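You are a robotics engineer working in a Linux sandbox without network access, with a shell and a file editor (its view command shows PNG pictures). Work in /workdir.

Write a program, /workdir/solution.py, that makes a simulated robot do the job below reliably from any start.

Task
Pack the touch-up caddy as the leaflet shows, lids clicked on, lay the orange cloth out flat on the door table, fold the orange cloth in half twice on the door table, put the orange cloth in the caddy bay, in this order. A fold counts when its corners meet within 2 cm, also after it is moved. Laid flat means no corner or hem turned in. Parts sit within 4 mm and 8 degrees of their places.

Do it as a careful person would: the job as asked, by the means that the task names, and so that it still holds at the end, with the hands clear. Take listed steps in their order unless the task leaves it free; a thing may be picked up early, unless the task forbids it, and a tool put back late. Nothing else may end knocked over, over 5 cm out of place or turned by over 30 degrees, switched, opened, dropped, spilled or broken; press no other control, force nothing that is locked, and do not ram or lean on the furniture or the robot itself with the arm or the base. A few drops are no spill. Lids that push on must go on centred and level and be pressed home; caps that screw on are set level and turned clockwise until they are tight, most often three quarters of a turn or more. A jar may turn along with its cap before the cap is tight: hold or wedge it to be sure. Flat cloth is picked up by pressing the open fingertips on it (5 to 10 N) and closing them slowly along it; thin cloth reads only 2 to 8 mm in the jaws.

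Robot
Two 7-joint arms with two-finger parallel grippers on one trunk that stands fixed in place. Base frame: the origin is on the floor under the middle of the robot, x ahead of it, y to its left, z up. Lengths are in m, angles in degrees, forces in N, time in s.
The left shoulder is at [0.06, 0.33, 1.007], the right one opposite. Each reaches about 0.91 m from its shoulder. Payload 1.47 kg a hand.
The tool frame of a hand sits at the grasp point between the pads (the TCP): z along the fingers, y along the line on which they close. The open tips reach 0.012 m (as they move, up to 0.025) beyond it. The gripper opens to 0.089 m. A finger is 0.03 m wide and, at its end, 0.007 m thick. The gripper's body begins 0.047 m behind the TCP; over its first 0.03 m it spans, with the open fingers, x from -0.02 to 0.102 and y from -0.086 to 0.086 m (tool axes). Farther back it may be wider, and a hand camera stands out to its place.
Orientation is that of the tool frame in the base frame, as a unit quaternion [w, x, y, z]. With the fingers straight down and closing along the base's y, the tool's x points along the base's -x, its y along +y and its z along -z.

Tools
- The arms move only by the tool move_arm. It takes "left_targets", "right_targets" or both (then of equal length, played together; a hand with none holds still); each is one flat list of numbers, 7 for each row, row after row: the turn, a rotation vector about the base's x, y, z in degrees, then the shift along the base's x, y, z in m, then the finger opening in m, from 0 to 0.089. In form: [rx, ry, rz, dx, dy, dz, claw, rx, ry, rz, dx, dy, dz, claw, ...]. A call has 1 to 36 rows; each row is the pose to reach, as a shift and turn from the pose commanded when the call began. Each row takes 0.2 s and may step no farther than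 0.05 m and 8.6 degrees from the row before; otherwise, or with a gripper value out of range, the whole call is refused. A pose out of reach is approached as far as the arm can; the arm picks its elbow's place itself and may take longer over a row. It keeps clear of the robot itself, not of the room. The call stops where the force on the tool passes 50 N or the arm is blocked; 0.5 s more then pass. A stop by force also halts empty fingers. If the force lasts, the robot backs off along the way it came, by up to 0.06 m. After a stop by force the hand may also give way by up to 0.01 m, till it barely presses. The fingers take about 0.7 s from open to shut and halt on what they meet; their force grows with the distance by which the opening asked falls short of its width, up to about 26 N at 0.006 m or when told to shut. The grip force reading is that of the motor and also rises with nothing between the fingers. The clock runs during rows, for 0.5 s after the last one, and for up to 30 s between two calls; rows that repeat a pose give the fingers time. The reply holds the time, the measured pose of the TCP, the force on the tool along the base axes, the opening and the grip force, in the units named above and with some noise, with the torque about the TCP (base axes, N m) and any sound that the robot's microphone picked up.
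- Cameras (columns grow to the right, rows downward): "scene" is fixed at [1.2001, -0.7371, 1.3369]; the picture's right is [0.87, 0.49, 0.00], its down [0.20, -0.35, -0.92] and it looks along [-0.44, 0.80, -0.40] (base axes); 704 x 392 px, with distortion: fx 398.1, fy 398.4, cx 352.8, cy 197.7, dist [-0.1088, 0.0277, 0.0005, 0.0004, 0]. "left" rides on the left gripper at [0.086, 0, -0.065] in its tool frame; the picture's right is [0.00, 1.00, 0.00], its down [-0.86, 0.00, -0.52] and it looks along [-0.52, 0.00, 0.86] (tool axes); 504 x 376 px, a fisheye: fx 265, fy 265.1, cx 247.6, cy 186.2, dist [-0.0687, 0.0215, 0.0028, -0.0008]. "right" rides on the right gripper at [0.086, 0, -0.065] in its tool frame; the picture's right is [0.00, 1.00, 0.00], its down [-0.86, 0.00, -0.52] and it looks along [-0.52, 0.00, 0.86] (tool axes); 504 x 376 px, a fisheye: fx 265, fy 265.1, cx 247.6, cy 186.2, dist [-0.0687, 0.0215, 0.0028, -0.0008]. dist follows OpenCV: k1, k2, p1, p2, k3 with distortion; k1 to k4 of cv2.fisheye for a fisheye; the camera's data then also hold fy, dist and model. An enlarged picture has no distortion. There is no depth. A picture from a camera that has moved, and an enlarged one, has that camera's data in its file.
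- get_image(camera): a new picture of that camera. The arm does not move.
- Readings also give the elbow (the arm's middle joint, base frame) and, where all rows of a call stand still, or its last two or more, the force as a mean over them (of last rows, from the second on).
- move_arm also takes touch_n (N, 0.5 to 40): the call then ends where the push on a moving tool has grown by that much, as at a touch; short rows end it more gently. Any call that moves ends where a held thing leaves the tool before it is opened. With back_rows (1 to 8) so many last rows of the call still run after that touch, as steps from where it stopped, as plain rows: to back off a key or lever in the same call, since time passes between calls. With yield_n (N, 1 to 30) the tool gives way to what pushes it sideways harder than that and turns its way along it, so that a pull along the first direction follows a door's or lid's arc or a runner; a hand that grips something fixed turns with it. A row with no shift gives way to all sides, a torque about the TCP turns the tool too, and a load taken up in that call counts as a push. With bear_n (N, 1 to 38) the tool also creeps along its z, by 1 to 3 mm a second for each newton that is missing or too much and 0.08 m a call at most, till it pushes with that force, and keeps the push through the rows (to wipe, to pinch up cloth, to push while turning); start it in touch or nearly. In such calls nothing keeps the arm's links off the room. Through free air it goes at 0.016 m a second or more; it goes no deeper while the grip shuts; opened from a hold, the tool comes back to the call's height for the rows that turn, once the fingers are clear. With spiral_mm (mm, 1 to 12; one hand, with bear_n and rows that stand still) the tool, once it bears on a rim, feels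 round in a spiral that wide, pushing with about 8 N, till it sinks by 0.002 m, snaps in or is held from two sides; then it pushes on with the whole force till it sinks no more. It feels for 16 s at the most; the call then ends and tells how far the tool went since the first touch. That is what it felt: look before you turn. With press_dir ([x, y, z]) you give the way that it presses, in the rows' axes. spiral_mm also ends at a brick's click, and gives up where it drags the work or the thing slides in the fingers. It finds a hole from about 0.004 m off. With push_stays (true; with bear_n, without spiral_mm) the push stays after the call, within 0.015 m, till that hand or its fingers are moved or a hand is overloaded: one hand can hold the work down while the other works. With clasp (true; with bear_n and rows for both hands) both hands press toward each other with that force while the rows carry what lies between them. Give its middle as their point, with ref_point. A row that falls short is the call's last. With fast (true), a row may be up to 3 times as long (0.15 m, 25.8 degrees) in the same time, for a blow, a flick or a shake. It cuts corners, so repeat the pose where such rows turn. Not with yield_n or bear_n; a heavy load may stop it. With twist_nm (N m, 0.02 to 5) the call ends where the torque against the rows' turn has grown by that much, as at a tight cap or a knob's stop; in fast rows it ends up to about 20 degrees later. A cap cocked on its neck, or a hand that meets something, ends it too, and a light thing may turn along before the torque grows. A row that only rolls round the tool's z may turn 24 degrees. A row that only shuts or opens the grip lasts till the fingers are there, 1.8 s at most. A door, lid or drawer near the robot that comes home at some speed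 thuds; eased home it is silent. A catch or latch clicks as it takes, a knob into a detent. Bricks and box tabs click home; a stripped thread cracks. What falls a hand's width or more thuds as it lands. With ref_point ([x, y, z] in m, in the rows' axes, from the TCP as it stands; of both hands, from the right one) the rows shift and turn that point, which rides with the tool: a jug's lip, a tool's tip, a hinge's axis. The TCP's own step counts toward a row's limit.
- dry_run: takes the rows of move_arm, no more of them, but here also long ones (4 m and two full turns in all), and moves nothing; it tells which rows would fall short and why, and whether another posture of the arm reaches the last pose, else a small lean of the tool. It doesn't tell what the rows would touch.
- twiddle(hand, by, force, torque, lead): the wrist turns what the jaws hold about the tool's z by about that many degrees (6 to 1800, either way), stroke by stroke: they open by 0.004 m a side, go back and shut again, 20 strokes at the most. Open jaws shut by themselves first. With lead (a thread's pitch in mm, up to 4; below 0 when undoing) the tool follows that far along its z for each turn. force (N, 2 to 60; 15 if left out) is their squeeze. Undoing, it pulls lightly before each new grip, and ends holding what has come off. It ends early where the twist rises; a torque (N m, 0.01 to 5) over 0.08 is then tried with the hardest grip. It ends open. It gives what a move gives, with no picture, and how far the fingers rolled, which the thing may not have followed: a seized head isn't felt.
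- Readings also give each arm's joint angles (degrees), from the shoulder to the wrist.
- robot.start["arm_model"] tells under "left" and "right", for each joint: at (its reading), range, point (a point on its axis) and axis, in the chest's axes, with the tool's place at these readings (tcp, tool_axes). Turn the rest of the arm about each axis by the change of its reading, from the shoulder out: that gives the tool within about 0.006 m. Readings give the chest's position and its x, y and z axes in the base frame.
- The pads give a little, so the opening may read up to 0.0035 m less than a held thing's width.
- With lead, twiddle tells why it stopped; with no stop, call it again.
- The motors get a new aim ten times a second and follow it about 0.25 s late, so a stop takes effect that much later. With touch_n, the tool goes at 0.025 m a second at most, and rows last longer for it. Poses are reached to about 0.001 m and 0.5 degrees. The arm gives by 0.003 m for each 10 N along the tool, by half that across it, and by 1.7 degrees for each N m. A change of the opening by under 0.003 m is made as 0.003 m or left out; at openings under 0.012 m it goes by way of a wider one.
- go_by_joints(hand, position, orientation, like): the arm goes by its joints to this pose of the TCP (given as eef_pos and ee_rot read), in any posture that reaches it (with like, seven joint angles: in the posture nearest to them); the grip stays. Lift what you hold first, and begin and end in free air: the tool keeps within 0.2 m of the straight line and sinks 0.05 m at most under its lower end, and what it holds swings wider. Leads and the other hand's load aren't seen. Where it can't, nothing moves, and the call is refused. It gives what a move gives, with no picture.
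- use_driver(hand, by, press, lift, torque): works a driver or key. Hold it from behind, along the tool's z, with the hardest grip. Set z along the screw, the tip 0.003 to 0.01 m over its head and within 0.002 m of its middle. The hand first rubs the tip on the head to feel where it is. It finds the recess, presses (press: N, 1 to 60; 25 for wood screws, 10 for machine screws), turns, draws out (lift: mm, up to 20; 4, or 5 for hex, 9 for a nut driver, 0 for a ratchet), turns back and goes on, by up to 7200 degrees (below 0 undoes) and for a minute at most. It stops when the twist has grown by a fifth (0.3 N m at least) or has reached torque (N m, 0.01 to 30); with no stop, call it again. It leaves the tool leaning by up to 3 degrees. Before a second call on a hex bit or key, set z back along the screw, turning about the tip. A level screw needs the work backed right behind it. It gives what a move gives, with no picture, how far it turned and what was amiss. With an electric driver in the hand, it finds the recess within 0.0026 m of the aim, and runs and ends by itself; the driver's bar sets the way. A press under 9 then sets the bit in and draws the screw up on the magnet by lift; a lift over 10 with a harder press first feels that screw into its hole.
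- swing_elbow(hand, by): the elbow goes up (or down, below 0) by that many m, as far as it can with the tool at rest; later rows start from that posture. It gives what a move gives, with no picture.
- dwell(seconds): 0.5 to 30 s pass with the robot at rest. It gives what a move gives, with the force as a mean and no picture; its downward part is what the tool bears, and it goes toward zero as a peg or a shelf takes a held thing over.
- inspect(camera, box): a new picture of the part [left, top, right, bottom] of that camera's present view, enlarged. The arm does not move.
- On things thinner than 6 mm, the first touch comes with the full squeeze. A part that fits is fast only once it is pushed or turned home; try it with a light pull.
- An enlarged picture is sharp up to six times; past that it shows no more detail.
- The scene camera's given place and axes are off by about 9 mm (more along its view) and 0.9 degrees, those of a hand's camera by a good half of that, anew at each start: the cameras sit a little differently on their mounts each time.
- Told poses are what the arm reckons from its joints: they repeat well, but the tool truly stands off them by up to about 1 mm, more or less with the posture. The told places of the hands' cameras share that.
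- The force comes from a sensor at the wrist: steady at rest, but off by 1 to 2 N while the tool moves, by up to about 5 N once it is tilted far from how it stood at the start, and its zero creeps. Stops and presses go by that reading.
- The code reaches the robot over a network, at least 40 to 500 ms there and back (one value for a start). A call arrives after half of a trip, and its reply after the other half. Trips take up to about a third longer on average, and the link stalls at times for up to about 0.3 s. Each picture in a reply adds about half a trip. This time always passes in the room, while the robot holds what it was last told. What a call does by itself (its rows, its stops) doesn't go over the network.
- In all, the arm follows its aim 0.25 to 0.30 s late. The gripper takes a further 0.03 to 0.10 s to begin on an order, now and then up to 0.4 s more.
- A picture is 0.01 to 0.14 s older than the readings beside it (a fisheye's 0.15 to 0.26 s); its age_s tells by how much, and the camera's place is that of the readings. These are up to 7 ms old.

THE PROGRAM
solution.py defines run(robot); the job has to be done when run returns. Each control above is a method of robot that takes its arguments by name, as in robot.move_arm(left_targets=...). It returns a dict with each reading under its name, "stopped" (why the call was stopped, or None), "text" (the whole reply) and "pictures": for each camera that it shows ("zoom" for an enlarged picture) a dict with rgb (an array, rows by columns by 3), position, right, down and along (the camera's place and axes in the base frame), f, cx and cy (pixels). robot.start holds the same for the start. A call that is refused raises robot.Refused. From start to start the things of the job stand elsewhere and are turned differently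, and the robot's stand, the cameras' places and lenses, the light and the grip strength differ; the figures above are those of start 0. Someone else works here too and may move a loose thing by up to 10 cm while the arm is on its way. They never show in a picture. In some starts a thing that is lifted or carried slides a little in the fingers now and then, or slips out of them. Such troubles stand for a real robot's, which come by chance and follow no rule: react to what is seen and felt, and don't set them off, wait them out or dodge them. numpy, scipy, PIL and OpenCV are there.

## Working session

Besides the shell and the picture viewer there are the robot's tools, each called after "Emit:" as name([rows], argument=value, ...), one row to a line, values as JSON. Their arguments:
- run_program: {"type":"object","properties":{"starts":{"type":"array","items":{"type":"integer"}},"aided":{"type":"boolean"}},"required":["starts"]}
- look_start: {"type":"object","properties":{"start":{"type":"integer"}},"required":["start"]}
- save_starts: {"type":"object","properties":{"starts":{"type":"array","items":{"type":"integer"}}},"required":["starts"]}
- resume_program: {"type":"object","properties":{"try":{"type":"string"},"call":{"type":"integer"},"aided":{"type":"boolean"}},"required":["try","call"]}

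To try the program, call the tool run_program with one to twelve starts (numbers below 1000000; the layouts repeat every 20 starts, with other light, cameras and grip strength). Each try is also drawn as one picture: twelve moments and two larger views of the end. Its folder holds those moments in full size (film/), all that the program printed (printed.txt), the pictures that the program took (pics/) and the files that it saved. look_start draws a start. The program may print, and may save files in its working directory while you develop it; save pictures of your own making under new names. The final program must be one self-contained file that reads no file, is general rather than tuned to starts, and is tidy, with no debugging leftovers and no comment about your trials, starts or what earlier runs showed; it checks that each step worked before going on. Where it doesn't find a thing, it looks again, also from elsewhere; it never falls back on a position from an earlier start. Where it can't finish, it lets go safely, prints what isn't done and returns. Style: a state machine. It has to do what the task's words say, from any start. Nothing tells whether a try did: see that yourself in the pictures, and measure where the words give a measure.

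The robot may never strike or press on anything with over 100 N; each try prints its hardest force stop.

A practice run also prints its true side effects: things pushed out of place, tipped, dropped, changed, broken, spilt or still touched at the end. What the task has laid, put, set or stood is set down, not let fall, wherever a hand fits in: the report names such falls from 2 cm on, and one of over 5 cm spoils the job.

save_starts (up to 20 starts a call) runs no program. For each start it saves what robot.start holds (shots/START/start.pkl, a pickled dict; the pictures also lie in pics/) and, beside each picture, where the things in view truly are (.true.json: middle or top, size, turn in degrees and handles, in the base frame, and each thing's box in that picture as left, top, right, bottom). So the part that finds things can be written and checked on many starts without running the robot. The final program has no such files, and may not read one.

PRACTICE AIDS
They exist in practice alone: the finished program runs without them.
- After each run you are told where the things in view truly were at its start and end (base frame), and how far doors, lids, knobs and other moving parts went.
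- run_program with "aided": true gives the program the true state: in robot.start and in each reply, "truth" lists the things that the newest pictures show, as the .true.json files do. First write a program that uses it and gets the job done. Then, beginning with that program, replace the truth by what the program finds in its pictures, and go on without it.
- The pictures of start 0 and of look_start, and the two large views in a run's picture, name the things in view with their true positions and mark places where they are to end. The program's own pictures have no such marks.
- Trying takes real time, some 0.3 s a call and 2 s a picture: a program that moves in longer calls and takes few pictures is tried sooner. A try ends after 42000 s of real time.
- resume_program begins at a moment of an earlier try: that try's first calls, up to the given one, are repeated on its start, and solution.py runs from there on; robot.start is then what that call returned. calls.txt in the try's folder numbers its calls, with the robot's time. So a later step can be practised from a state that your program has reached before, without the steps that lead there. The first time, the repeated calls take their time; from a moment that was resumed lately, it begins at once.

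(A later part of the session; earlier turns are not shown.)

```bash
cd /workdir; for s in 21 22 23 25 26 29 30 32 35 37 39 40; do echo "=== $s $(grep -c 'SEE.*look_at' runs/030_start$s/log.txt)"; grep -E "SEE.*check_|ERROR|Error|!move|scoop |STOWED|edge" runs/030_start$s/log.txt | sed 's/ None t [0-9.]*//; s/  */ /g' | cut -c1-170; done
```

```text
=== 21 15
SEE 7 check_first_fold share 0.475 sides [288. 154. 288. 158.] gaps [15. 3. 2. 3.] 0.49 d [ 3. 312. 305. 314. 307. 13.] z [ 1. 3. -9. -18.]
 !move 336.3 {'right': array([ -4., -19., 79.])} ['right hand out of reach, approached as far as the arm can: row 8 (row 8: the arm would meet the other arm; short by 0.0
SEE 18 check_first_fold share 0.480 sides [159. 279. 156. 300.] gaps [2. 3. 8. 7.] 0.49 d [305. 305. 25. 5. 307. 307.] z [-18. 1. 1. 7.]
=== 22 13
=== 23 15
SEE 6 check_first_fold share 0.473 sides [287. 156. 289. 157.] gaps [2. 2. 3. 4.] 0.48 d [ 4. 306. 297. 308. 300. 15.] z [ 1. 4. -17. -28.]
=== 25 13
SEE 10 check_first_fold share 0.506 sides [157. 305. 159. 304.] gaps [3. 4. 4. 5.] 0.49 d [299. 310. 17. 11. 302. 313.] z [-21. 2. 3. -10.]
edge [0.375 0.166] [0.382 0.166] 0.026000000000000023
scoop None 0.0108 [-0.2 0.6 0.3]
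SEE 15 check_second_fold share 0.271 sides [170. 153. 154. 164.] gaps [13. 1. 9. 2.] 0.3 d [148. 147. 163. 2. 16. 18.] z [-28. 4. 4. 1.]
edge [0.375 0.166] [0.386 0.166] 0.026000000000000023
scoop None 0.0072 [-5.4 0. -0.6]
SEE 20 check_bay share 0.279 sides [150. 149. 189. 186.] gaps [ 9. 4. 38. 10.] 0.29 d [119. 120. 125. 3. 5. 6.] z [1. 2. 3. 3.]
=== 26 13
SEE 15 check_first_fold share 0.472 sides [157. 287. 158. 286.] gaps [3. 4. 2. 3.] 0.5 d [297. 308. 4. 12. 294. 305.] z [ 1. -27. -24. 1.]
=== 29 16
SEE 8 check_first_fold share 0.478 sides [154. 291. 155. 298.] gaps [7. 2. 5. 7.] 0.5 d [ 5. 302. 302. 307. 307. 10.] z [ 1. 1. -12. -22.]
=== 30 18
 !move 312.8 {'right': array([-0., -3., 72.])} ['right hand out of reach, approached as far as the arm can: row 8 (row 8: the arm would meet the other arm; short by 0.004
 !move 430.3 {'left': array([-0., 0., 0.]), 'right': array([ 0., 0., -0.])} ['row 16 (left hand): the held thing left the tool; the commanded pose is now the measured one
=== 32 12
SEE 11 check_first_fold share 0.471 sides [283. 156. 289. 157.] gaps [3. 4. 1. 4.] 0.52 d [302. 310. 9. 13. 297. 305.] z [-15. 16. 6. -22.]
=== 35 14
SEE 12 check_first_fold share 0.509 sides [171. 291. 149. 316.] gaps [3. 6. 7. 9.] 0.51 d [ 36. 313. 312. 309. 310. 16.] z [-8. -6. 6. 1.]
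=== 37 12
SEE 8 check_first_fold share 0.463 sides [284. 152. 284. 159.] gaps [5. 5. 3. 7.] 0.47 d [ 10. 308. 289. 306. 287. 27.] z [ 1. 10. -10. -27.]
=== 39 16
SEE 7 check_first_fold share 0.475 sides [151. 290. 159. 291.] gaps [6. 1. 5. 4.] 0.49 d [ 3. 309. 297. 310. 298. 23.] z [ 1. 1. -9. -27.]
 !move 340.7 {'right': array([-0., -6., 73.])} ['right hand out of reach, approached as far as the arm can: row 8 (row 8: the arm would meet the other arm; short by 0.007
SEE 16 check_first_fold share 0.483 sides [285. 159. 297. 158.] gaps [0. 7. 4. 2.] 0.48 d [298. 298. 8. 12. 290. 290.] z [ 1. -15. -27. 1.]
=== 40 17
SEE 6 check_first_fold share 0.469 sides [287. 151. 286. 159.] gaps [1. 2. 2. 5.] 0.48 d [ 5. 311. 300. 310. 299. 17.] z [ 1. 6. -14. -24.]
 !move 205.9 {'right': array([ -1., -10., 74.])} ['right hand out of reach, approached as far as the arm can: row 8 (row 8: the arm would meet the other arm; short by 0.0
SEE 13 check_first_fold share 0.474 sides [288. 155. 288. 159.] gaps [1. 1. 2. 3.] 0.49 d [ 5. 313. 303. 309. 300. 13.] z [ 1. 4. -17. -25.]
SEE 20 check_first_fold share 0.465 sides [151. 280. 158. 292.] gaps [1. 1. 4. 6.] 0.49 d [301. 298. 12. 12. 304. 301.] z [-25. 1. 12. -14.]
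 !move 481.7 {'right': array([ -1., -10., 75.])} ['right hand out of reach, approached as far as the arm can: row 8 (row 8: the arm would meet the other arm; short by 0.0
```

```bash
cd /workdir; python - <<'E'
import cv2,numpy as np,re
ims=[]
for s,ks in ((25,range(9,16)),(21,(6,7)),(23,(5,6)),(26,(14,15)),(40,(5,6)),(35,(11,12)),(37,(8,))):
    for k in ks:
        i=cv2.resize(cv2.imread(f'runs/030_start{s}/see{k:02d}.png'),(330,284),interpolation=cv2.INTER_AREA); cv2.putText(i,f'{s}.{k}',(2,14),0,0.55,(0,255,255)); ims.append(i)
cv2.imwrite('tmp/z.png',np.vstack([np.hstack(ims[i:i+6]) for i in range(0,18,6)]))
E
grep -A12 -m1 "SEE 10" runs/030_start25/log.txt | cut -c1-220
```

```text
SEE 10 check_first_fold None t 289.9 share 0.506 sides [157. 305. 159. 304.] gaps [3. 4. 4. 5.] 0.49 d [299. 310.  17.  11. 302. 313.] z [-21.   2.   3. -10.]
> fold_second 289.9
edge [0.375 0.166] [0.382 0.166] 0.026000000000000023
scoop None 0.0108 [-0.2  0.6  0.3]
SHOT 11 scooped 0.0108 0.0887 [[0.345, 0.221, 0.863], [0.643, 0.24, 0.882], [0.653, 0.241, 0.883], [0.342, 0.221, 0.877]]
SHOT 12 drawn 0.0112 0.0887 [[0.214, 0.239, 0.828], [0.505, 0.243, 0.882], [0.503, 0.247, 0.883], [0.235, 0.189, 0.984]]
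far end [0.504 0.166] [0.008 0.002] [[0.362, 0.262, 0.84], [0.506, 0.243, 0.882], [0.503, 0.247, 0.882], [0.392, 0.186, 0.972]]
folded 0.0121
SHOT 14 over 0.0121 0.0887 [[0.362, 0.267, 0.852], [0.505, 0.243, 0.883], [0.504, 0.246, 0.884], [0.49, 0.236, 0.926]]
> check_second_fold 310.1
SEE 15 check_second_fold None t 314.5 share 0.271 sides [170. 153. 154. 164.] gaps [13.  1.  9.  2.] 0.3 d [148. 147. 163.   2.  16.  18.] z [-28.   4.   4.   1.]
> take_folded 314.5
edge [0.375 0.166] [0.386 0.166] 0.026000000000000023
```

View /workdir/tmp/z.png

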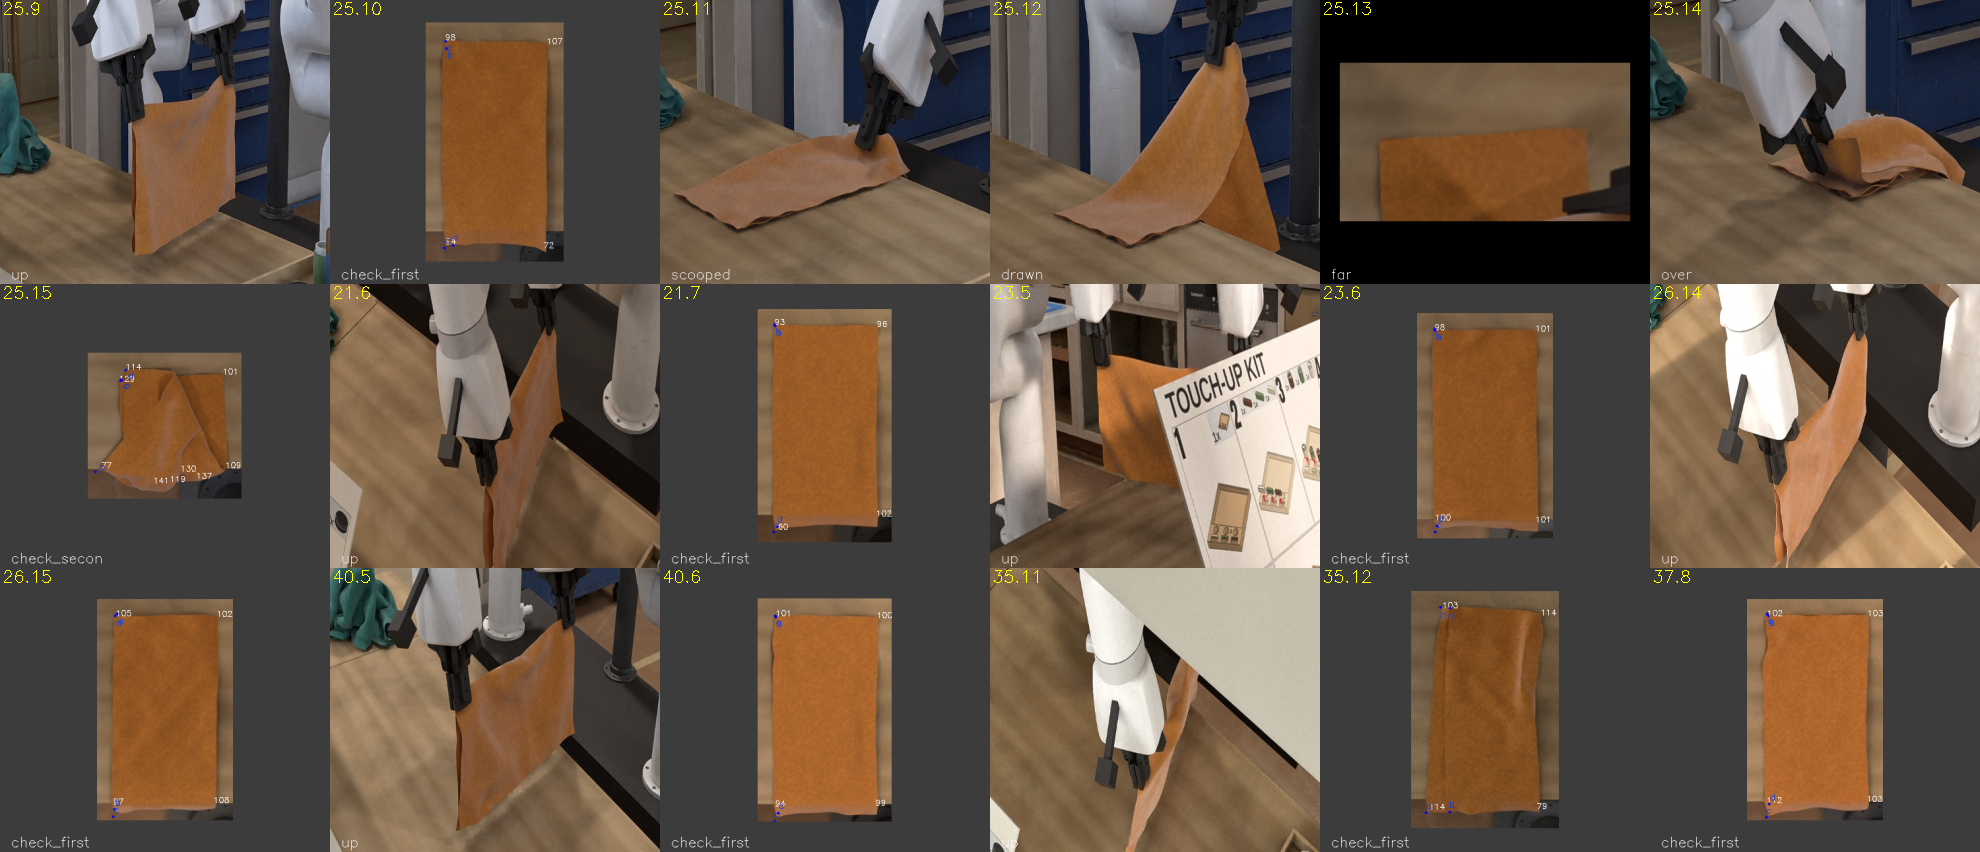

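```bash
cd /workdir; wc -l src/*; ls dev runs | tail -80
```

```text
  204 src/a_motion.py
  150 src/b_vis.py
  251 src/c_parts.py
   48 src/d_stand.py
  174 src/e_cloth.py
  246 src/f_pack.py
  471 src/g_fold.py
   55 src/h_job.py
   52 src/z_dbg.py
 1651 total
011_start8
012_start0
012_start10
012_start11
012_start13
012_start14
012_start16
012_start17
012_start18
012_start2
012_start3
012_start5
012_start8
013_start0
013_start1
013_start11
013_start13
013_start16
013_start18
013_start3
013_start4
013_start6
013_start7
013_start8
013_start9
014_start4
015_start4
016_start4
017_start4
018_start14
018_start16
018_start2
018_start3
018_start7
018_start9
019_start4
020_start4
021_start4
022_start4
023_start21
023_start22
023_start23
023_start25
023_start26
023_start29
023_start30
023_start32
023_start35
023_start37
023_start39
023_start40
024_start29
025_start4
026_start4
027_start40
028_start41
028_start42
028_start43
028_start44
028_start45
028_start47
028_start49
028_start51
028_start53
028_start56
028_start57
028_start58
029_start43
030_start21
030_start22
030_start23
030_start25
030_start26
030_start29
030_start30
030_start32
030_start35
030_start37
030_start39
030_start40
```

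```bash
cd /workdir; cat src/a_motion.py src/b_vis.py
```

```text
"""Packs the touch-up caddy, lays the orange cloth out, folds it twice and puts it into the caddy's bay.

The job is a state machine: every state is a method that does one step, checks it and returns the next state.
The left hand's camera does all the looking. The leaflet's stand is slid aside for the work with both hands and put back.
Lengths are in metres, angles in degrees.
"""
from dataclasses import dataclass
from itertools import permutations, product

import cv2
import numpy as np
from scipy.ndimage import gaussian_filter1d, maximum_filter1d
from scipy.optimize import least_squares
from scipy.spatial.transform import Rotation as Rot

TABLE, TABLE_NEAR, TABLE_FAR = 0.88, 0.37, 1.03
UP = np.array([0.0, 0.0, 1.0])
WIDE = 0.089
HALF_FINGER = 0.014
CAMERA_PLACE = np.array([0.086, 0.0, -0.065])
CAMERA_AXES = np.array([[0.0, 1.0, 0.0], [-0.857, 0.0, -0.515], [-0.515, 0.0, 0.857]]).T


class Trouble(Exception):
    """The job cannot go on."""


# ---------------------------------------------------------------- geometry

def at(xy, z):
    xy = np.asarray(xy, float)[..., :2]
    return np.concatenate([xy, np.broadcast_to(z, xy.shape[:-1])[..., None]], -1)


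def along(angle):
    return np.stack([np.cos(np.radians(angle)), np.sin(np.radians(angle))], -1)


def turned(xy, angle):
    return np.asarray(xy, float) @ np.array([along(angle), along(angle + 90)])


def length(v):
    return np.linalg.norm(v, axis=-1)


def unit(v):
    return np.asarray(v, float) / np.maximum(length(v), 1e-9)[..., None]


def cross(a, b):
    return a[..., 0] * b[..., 1] - a[..., 1] * b[..., 0]


def heading(v):
    return float(np.degrees(np.arctan2(v[1], v[0])))


def wrap(angle, period=360.0):
    return (angle + period / 2) % period - period / 2


def placed(pose, xy):
    """Points of a thing's own frame in the base frame; its pose is (x, y, yaw)."""
    return pose[:2] + turned(np.asarray(xy)[..., :2], pose[2])


def own(pose, xy):
    """Points of the base frame in a thing's own frame."""
    return turned(np.asarray(xy)[..., :2] - pose[:2], -pose[2])


# ---------------------------------------------------------------- arms

def tool(yaw, tilt=0.0):
    """Orientation with the camera's side toward `yaw` and the fingers tilted that way from straight down."""
    return Rot.from_euler('ZY', [yaw, -tilt], degrees=True).as_matrix() @ np.diag([1.0, -1.0, -1.0])


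def tip_length(opening):
    return 0.025 - 2.2 * (opening - 0.012) ** 2


def tip_pose(xy, z, yaw, tilt, opening):
    """Pose that has the fingertips over a spot with their lowest edge at z."""
    R = tool(yaw, tilt)
    return at(xy, z + HALF_FINGER * abs(R[2, 0])) - tip_length(opening) * R[:, 2], R


def clearance(p, R, opening, cloud):
    """Least distance from the hand to the points; below zero where it would hit them."""
    x, y, z = ((cloud - p) @ R).T
    behind = tip_length(opening) - z
    fingers = np.max([abs(x) - 0.015, abs(y) - opening / 2 - 0.0075 - 0.5 * np.clip(behind, 0, 0.055), -behind], 0)
    body = np.max([abs(x - 0.04) - 0.065, abs(y) - 0.086, z + 0.047], 0)
    wrist = np.max([abs(x) - 0.05, abs(y) - 0.086, z + 0.075], 0)
    return min(fingers.min(), body.min(), wrist.min())


def rows_between(first, last, step, turn_step):
    """Evenly spaced rows that lead from one row to another; a row holds (position, orientation, opening) for each arm."""
    legs = [(np.subtract(q, p), Rot.from_matrix(S @ R.T).as_rotvec(degrees=True), wide - claw) for (p, R, claw), (q, S, wide) in zip(first, last)]
    count = int(np.ceil(max(max(length(shift) / step, length(turn) / turn_step, 1) for shift, turn, _ in legs)))
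    return [[(p + s * shift, Rot.from_rotvec(s * turn, degrees=True).as_matrix() @ R, claw + s * widening)
             for (p, R, claw), (shift, turn, widening) in zip(first, legs)] for s in np.arange(1, count + 1) / count]


def leaning(lean):
    """The turn that makes upright fingers point by so many degrees along x and y."""
    return Rot.from_rotvec([lean[1], -lean[0], 0], degrees=True).as_matrix()


def carrying(xy, height, yaw, lean=(0.0, 0.0)):
    """Pose with the shut fingertips that high over the table."""
    R = leaning(lean) @ tool(yaw)
    return at(xy, TABLE + height) - tip_length(0) * R[:, 2], R


class Arm:
    """One arm's latest readings, and its reach."""

    def __init__(self, side):
        self.side = side
        self.shoulder = np.array([0.06, 0.33 if side == 'left' else -0.33, 1.007])
        self.claw = WIDE
        self.p = self.R = self.width = self.force = self.joints = None

    def read(self, reply):
        w, x, y, z = reply[self.side + '_ee_rot']
        self.p, self.R = np.array(reply[self.side + '_eef_pos']), Rot.from_quat([x, y, z, w]).as_matrix()
        self.width, self.force = reply[self.side + '_width'], np.array(reply[self.side + '_contact_force'])
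        self.joints = reply[self.side + '_joint angles']

    def reaches(self, p, R, stretch=0.63):
        to_wrist = p - 0.247 * R[:, 2] - self.shoulder
        ahead = to_wrist @ R[:, 2]
        return np.hypot(ahead, np.sqrt(to_wrist @ to_wrist - ahead ** 2) - 0.076) < stretch

    def least_tilt(self, xy, z, yaw):
        """The least tilt with which the fingertips reach a spot; 90 if there is none."""
        return next((tilt for tilt in np.arange(0, 60, 2.0) if self.reaches(*tip_pose(xy, z, yaw, tilt, 0.03))), 90.0)

    def within_reach(self, p, R, claw):
        """The pose itself, or with the least outward lean about the fingertips that lets the arm reach it."""
        tips = p + tip_length(claw) * R[:, 2]
        for lean in range(70):
            leant = leaning(lean * unit(tips[:2] - self.shoulder[:2])) @ R
            if self.reaches(tips - tip_length(claw) * leant[:, 2], leant, 0.642):
                return tips - tip_length(claw) * leant[:, 2], leant, claw
        return p, R, claw


class Rig:
    """Moves the arms through poses of the base frame."""

    def __init__(self, robot):
        self.robot = robot
        self.arms = self.left, self.right = Arm('left'), Arm('right')
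        self.reply = None
        self.read(robot.start)

    def read(self, reply):
        self.reply = reply
        for arm in self.arms:
            arm.read(reply)
        return reply['stopped']

    def move(self, plans, step=0.045, still=0, **options):
        """Each arm of `plans` passes its equally many goals (position, orientation[, opening]), where None keeps a value. Returns why it stopped, if so."""
        aim = [(arm.p, arm.R, arm.claw) for arm in plans]
        track = [aim]
        for goals in zip(*plans.values()):
            last, aim = aim, [[old if new is None else new for old, new in zip(pose, (*goal, None))] for pose, goal in zip(aim, goals)]
            for row in rows_between(last, aim, step, 8):
                track += rows_between(track[-1], [arm.within_reach(*pose) for arm, pose in zip(plans, row)], 0.048, 8.4)
        track = track[1:] + track[-1:] * still
        for first in range(0, len(track), 36):
            part, rows = dict(zip(plans, zip(*track[first:first + 36]))), {}
            for arm, poses in part.items():
                arm.claw = poses[-1][2]
                rows[arm.side + '_targets'] = [float(v) for p, R, claw in poses for v in (
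                    *Rot.from_matrix(R @ arm.R.T).as_rotvec(degrees=True), *(p - arm.p), np.clip(claw, 0, WIDE))]
            stopped = self.read(self.robot.move_arm(**rows, **options))
            dbg_move(self, part, options)  #dbg
            if stopped:
                return stopped
            if 'bear_n' not in options and any(length(arm.p - poses[-1][0]) > 0.012 for arm, poses in part.items()):
                return 'fell short'
        return None

    def go(self, arm, *goals, **options):
        return self.move({arm: goals}, **options)

    def swing(self, arm, p, R, like):
        x, y, z, w = Rot.from_matrix(R).as_quat()
        return self.read(self.robot.go_by_joints(hand=arm.side, position=[float(v) for v in p], orientation=[w, x, y, z], like=like))

    def raise_elbow(self, arm):
        """With the hand in free air, brings an elbow that has wandered to one side back on top."""
        base, shoulder, roll, elbow, _, wrist, hand = arm.joints
        if abs(roll) > 22:
            dbg('  elbow', arm.side, arm.joints)  #dbg
            self.swing(arm, arm.p, arm.R, [base + roll, shoulder, 0, elbow, 0, wrist, hand])
            dbg('  ->', arm.joints)  #dbg


# ---------------------------------------------------------------- pictures

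class View:
    """An enlarged (undistorted) picture of a hand camera, corrected for how the camera sits on its mount."""

    def __init__(self, picture, mount):
        axes = Rot.from_matrix(np.stack([picture['right'], picture['down'], picture['along']], 1)).as_matrix()
        self.picture = picture
        self.position = picture['position'] + axes @ mount[:3]
        self.axes = axes @ Rot.from_rotvec(mount[3:]).as_matrix()
        self.middle = np.array([picture['cx'], picture['cy']])

    def pixels(self, points):
        d = (points - self.position) @ self.axes
        return self.middle + self.picture['f'] * d[..., :2] / np.maximum(d[..., 2:], 1e-3)

    def points(self, pixels, z):
        rays = at((pixels - self.middle) / self.picture['f'], 1.0) @ self.axes.T
        return (self.position + rays * ((z - self.position[2]) / rays[..., 2])[..., None])[..., :2]

    def colours(self, points):
        """Colours at a two-dimensional array of points; black outside the picture."""
        return cv2.remap(self.picture['rgb'].astype(np.float32), self.pixels(points).astype(np.float32), None, cv2.INTER_LINEAR)


class Map:
    """A view redrawn on a level plane: rows run along -x, columns along -y."""

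    def __init__(self, view, centre, half, z=TABLE, cell=0.001):
        self.cell, self.origin = cell, np.asarray(centre[:2]) + half
        rows, columns = np.indices(np.round(2 * np.broadcast_to(half, 2) / cell).astype(int))
        self.grid = self.xy(np.dstack([columns, rows]))
        self.rgb = view.colours(at(self.grid, z))
        self.seen = cv2.erode((self.rgb.max(2) > 0).astype(np.uint8), np.ones((7, 7), np.uint8)) > 0

    def xy(self, cells):
        return self.origin - np.asarray(cells, float)[..., ::-1] * self.cell

    def cells(self, xy):
        return ((self.origin - np.asarray(xy)[..., :2]) / self.cell)[..., ::-1]


def tints(rgb):
    """Log ratios red/green and green/blue, and log brightness."""
    red, green, blue = np.moveaxis(np.log(rgb + 4), -1, 0)
    return np.stack([red - green, green - blue, green], -1)


class Eye:
    """The left hand's camera."""

    def __init__(self, rig):
        self.rig, self.arm, self.mount = rig, rig.left, np.zeros(6)

    def pose(self, position, yaw=0.0, tilt=31.0):
        R = tool(yaw, tilt)
        return np.asarray(position) - R @ CAMERA_PLACE, R

    def look(self, centre, half, z=TABLE):
        """Enlarges the part of the picture that shows this patch."""
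        patch = at(np.asarray(centre[:2]) + np.array([(a, b) for a in (-1, 0, 1) for b in (-1, 0, 1)]) * half, z)
        d = ((patch - self.arm.p) @ self.arm.R - CAMERA_PLACE) @ CAMERA_AXES
        lens = self.rig.robot.start['pictures']['left']
        size = np.array(lens['rgb'].shape[1::-1])
        angle = np.arccos(unit(d)[:, 2:])
        pixels = [lens['cx'], lens['cy']] + lens['f'] * unit(d[:, :2]) * angle * (1 + lens['dist'][0] * angle ** 2)
        low, high = np.clip(pixels.min(0) - 6, 0, size - 40), np.clip(pixels.max(0) + 6, 40, size)
        reply = self.rig.robot.inspect(camera='left', box=[int(v) for v in (*low, *high)])
        self.truth = reply.get('truth')  #dbg
        return View(reply['pictures']['zoom'], self.mount)


# ---------------------------------------------------------------- the caddy

RACK_TOP, BAY_FLOOR = 0.904, 0.885
PITCH = 0.07
SLOT_X, STRIP_X, MARKER_Y = 0.045, 0.0295, 0.035
BAY_MIDDLE, BAY_HALF = np.array([-0.1245, 0.0]), np.array([0.0995, 0.11])


def circle(centre, radius, count):
    normals = along(np.arange(count) * 360 / count + 5)
    return np.hstack([centre + radius * normals, normals])


def rectangle(centre, half):
    rows = []
    for axis in (0, 1):
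        normal, side = np.eye(2)[axis], np.eye(2)[1 - axis] * half
        for sign in (-1, 1):
            rows += [[*(centre + sign * normal * half + s * side), *(sign * normal)] for s in np.linspace(-0.7, 0.7, 2 + int(half[1 - axis] / 0.004))]
    return np.array(rows)


COLUMNS = -PITCH, 0.0, PITCH
RACK_RIMS = np.vstack([circle([0, y], 0.01825, 32) for y in COLUMNS] + [circle([0, MARKER_Y], 0.0076, 16)]
                      + [rectangle([SLOT_X, y], [0.008, 0.025]) for y in COLUMNS]
                      + [rectangle([STRIP_X, y], [0.0045, 0.025]) for y in COLUMNS])


def spot_rack(view, centre, half):
    """Rough pose of the rack, by its pattern of dark holes, or None."""
    plan = Map(view, centre, half, RACK_TOP, 0.002)
    light = cv2.GaussianBlur(tints(plan.rgb)[..., 2], (0, 0), 1)
    offsets = -0.002 * np.moveaxis(np.indices((141, 141)) - 70, 0, -1)
    best = 0.6, None
    for yaw in range(-45, 46, 3):
        x, y = np.moveaxis(turned(offsets, -yaw), -1, 0)
        dark = (np.hypot(x, wrap(y, PITCH)) < 0.018) | (np.hypot(x, y - MARKER_Y) < 0.008)
        area = (abs(x) < 0.023) & (abs(y) < 0.104)
        pattern = np.where(area, dark[area].mean() - dark, 0).astype(np.float32)
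        weights = area.astype(np.float32) / area.sum()
        spread = cv2.filter2D(light ** 2, -1, weights) - cv2.filter2D(light, -1, weights) ** 2
        match = cv2.filter2D(light, -1, pattern / area.sum()) / np.sqrt(np.maximum(spread, 0.01)) / pattern[area].std()
        if match.max() > best[0]:
            best = match.max(), np.array([*plan.grid.reshape(-1, 2)[match.argmax()], yaw])
    return best[1]


def find_edges(view, rims, pose, z, reach):
    """Pixels of the strongest edges across the rims (rows of point and normal), and which of them were found."""
    steps = np.arange(-reach, reach, 0.0001)
    points = at(placed(pose, rims[:, None, :2] + steps[:, None] * rims[:, None, 2:]), z)
    colours = view.colours(points)
    strength = length(gaussian_filter1d(colours, 3, axis=1, order=1))
    best = strength.argmax(1)
    found = (best > 0) & (best < len(steps) - 1) & (strength.max(1) > 0.6) & (colours.max(2).min(1) > 0)
    return view.pixels(points[np.arange(len(best)), best]), found


def fit_rims(pictures, mount, rims, pose, z, reaches, free_mount=False):
    """Fits the pose of rims at height z, and on request the camera's mount, to the pictures. Also gives the share of the rims that agree."""
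    spread = np.repeat([0.004, 0.008], 3)

    def views(guess):
        return [View(picture, guess[3:] * spread if free_mount else mount) for picture in pictures]

    def misses(guess):
        gaps = [((turned(view.points(pixels, z) - guess[:2], -guess[2]) - rims[:, :2]) * rims[:, 2:]).sum(1)[found]
                for view, (pixels, found) in zip(views(guess), edges)]
        return np.concatenate([*gaps, 0.0003 * guess[3:], [1e-5 * (guess[2] - pose[2])]]) / 0.0003

    fitted = np.r_[pose, mount / spread] if free_mount else np.array(pose, float)
    for reach in reaches:
        edges = [find_edges(view, rims, fitted[:3], z, reach) for view in views(fitted)]
        fitted = least_squares(misses, fitted, loss='cauchy', f_scale=reach / 0.001, x_scale='jac', max_nfev=40).x
    agreeing = (abs(misses(fitted)) < 2.5).sum() / len(rims) / len(pictures)
    return fitted[:3], fitted[3:] * spread if free_mount else mount, agreeing
```

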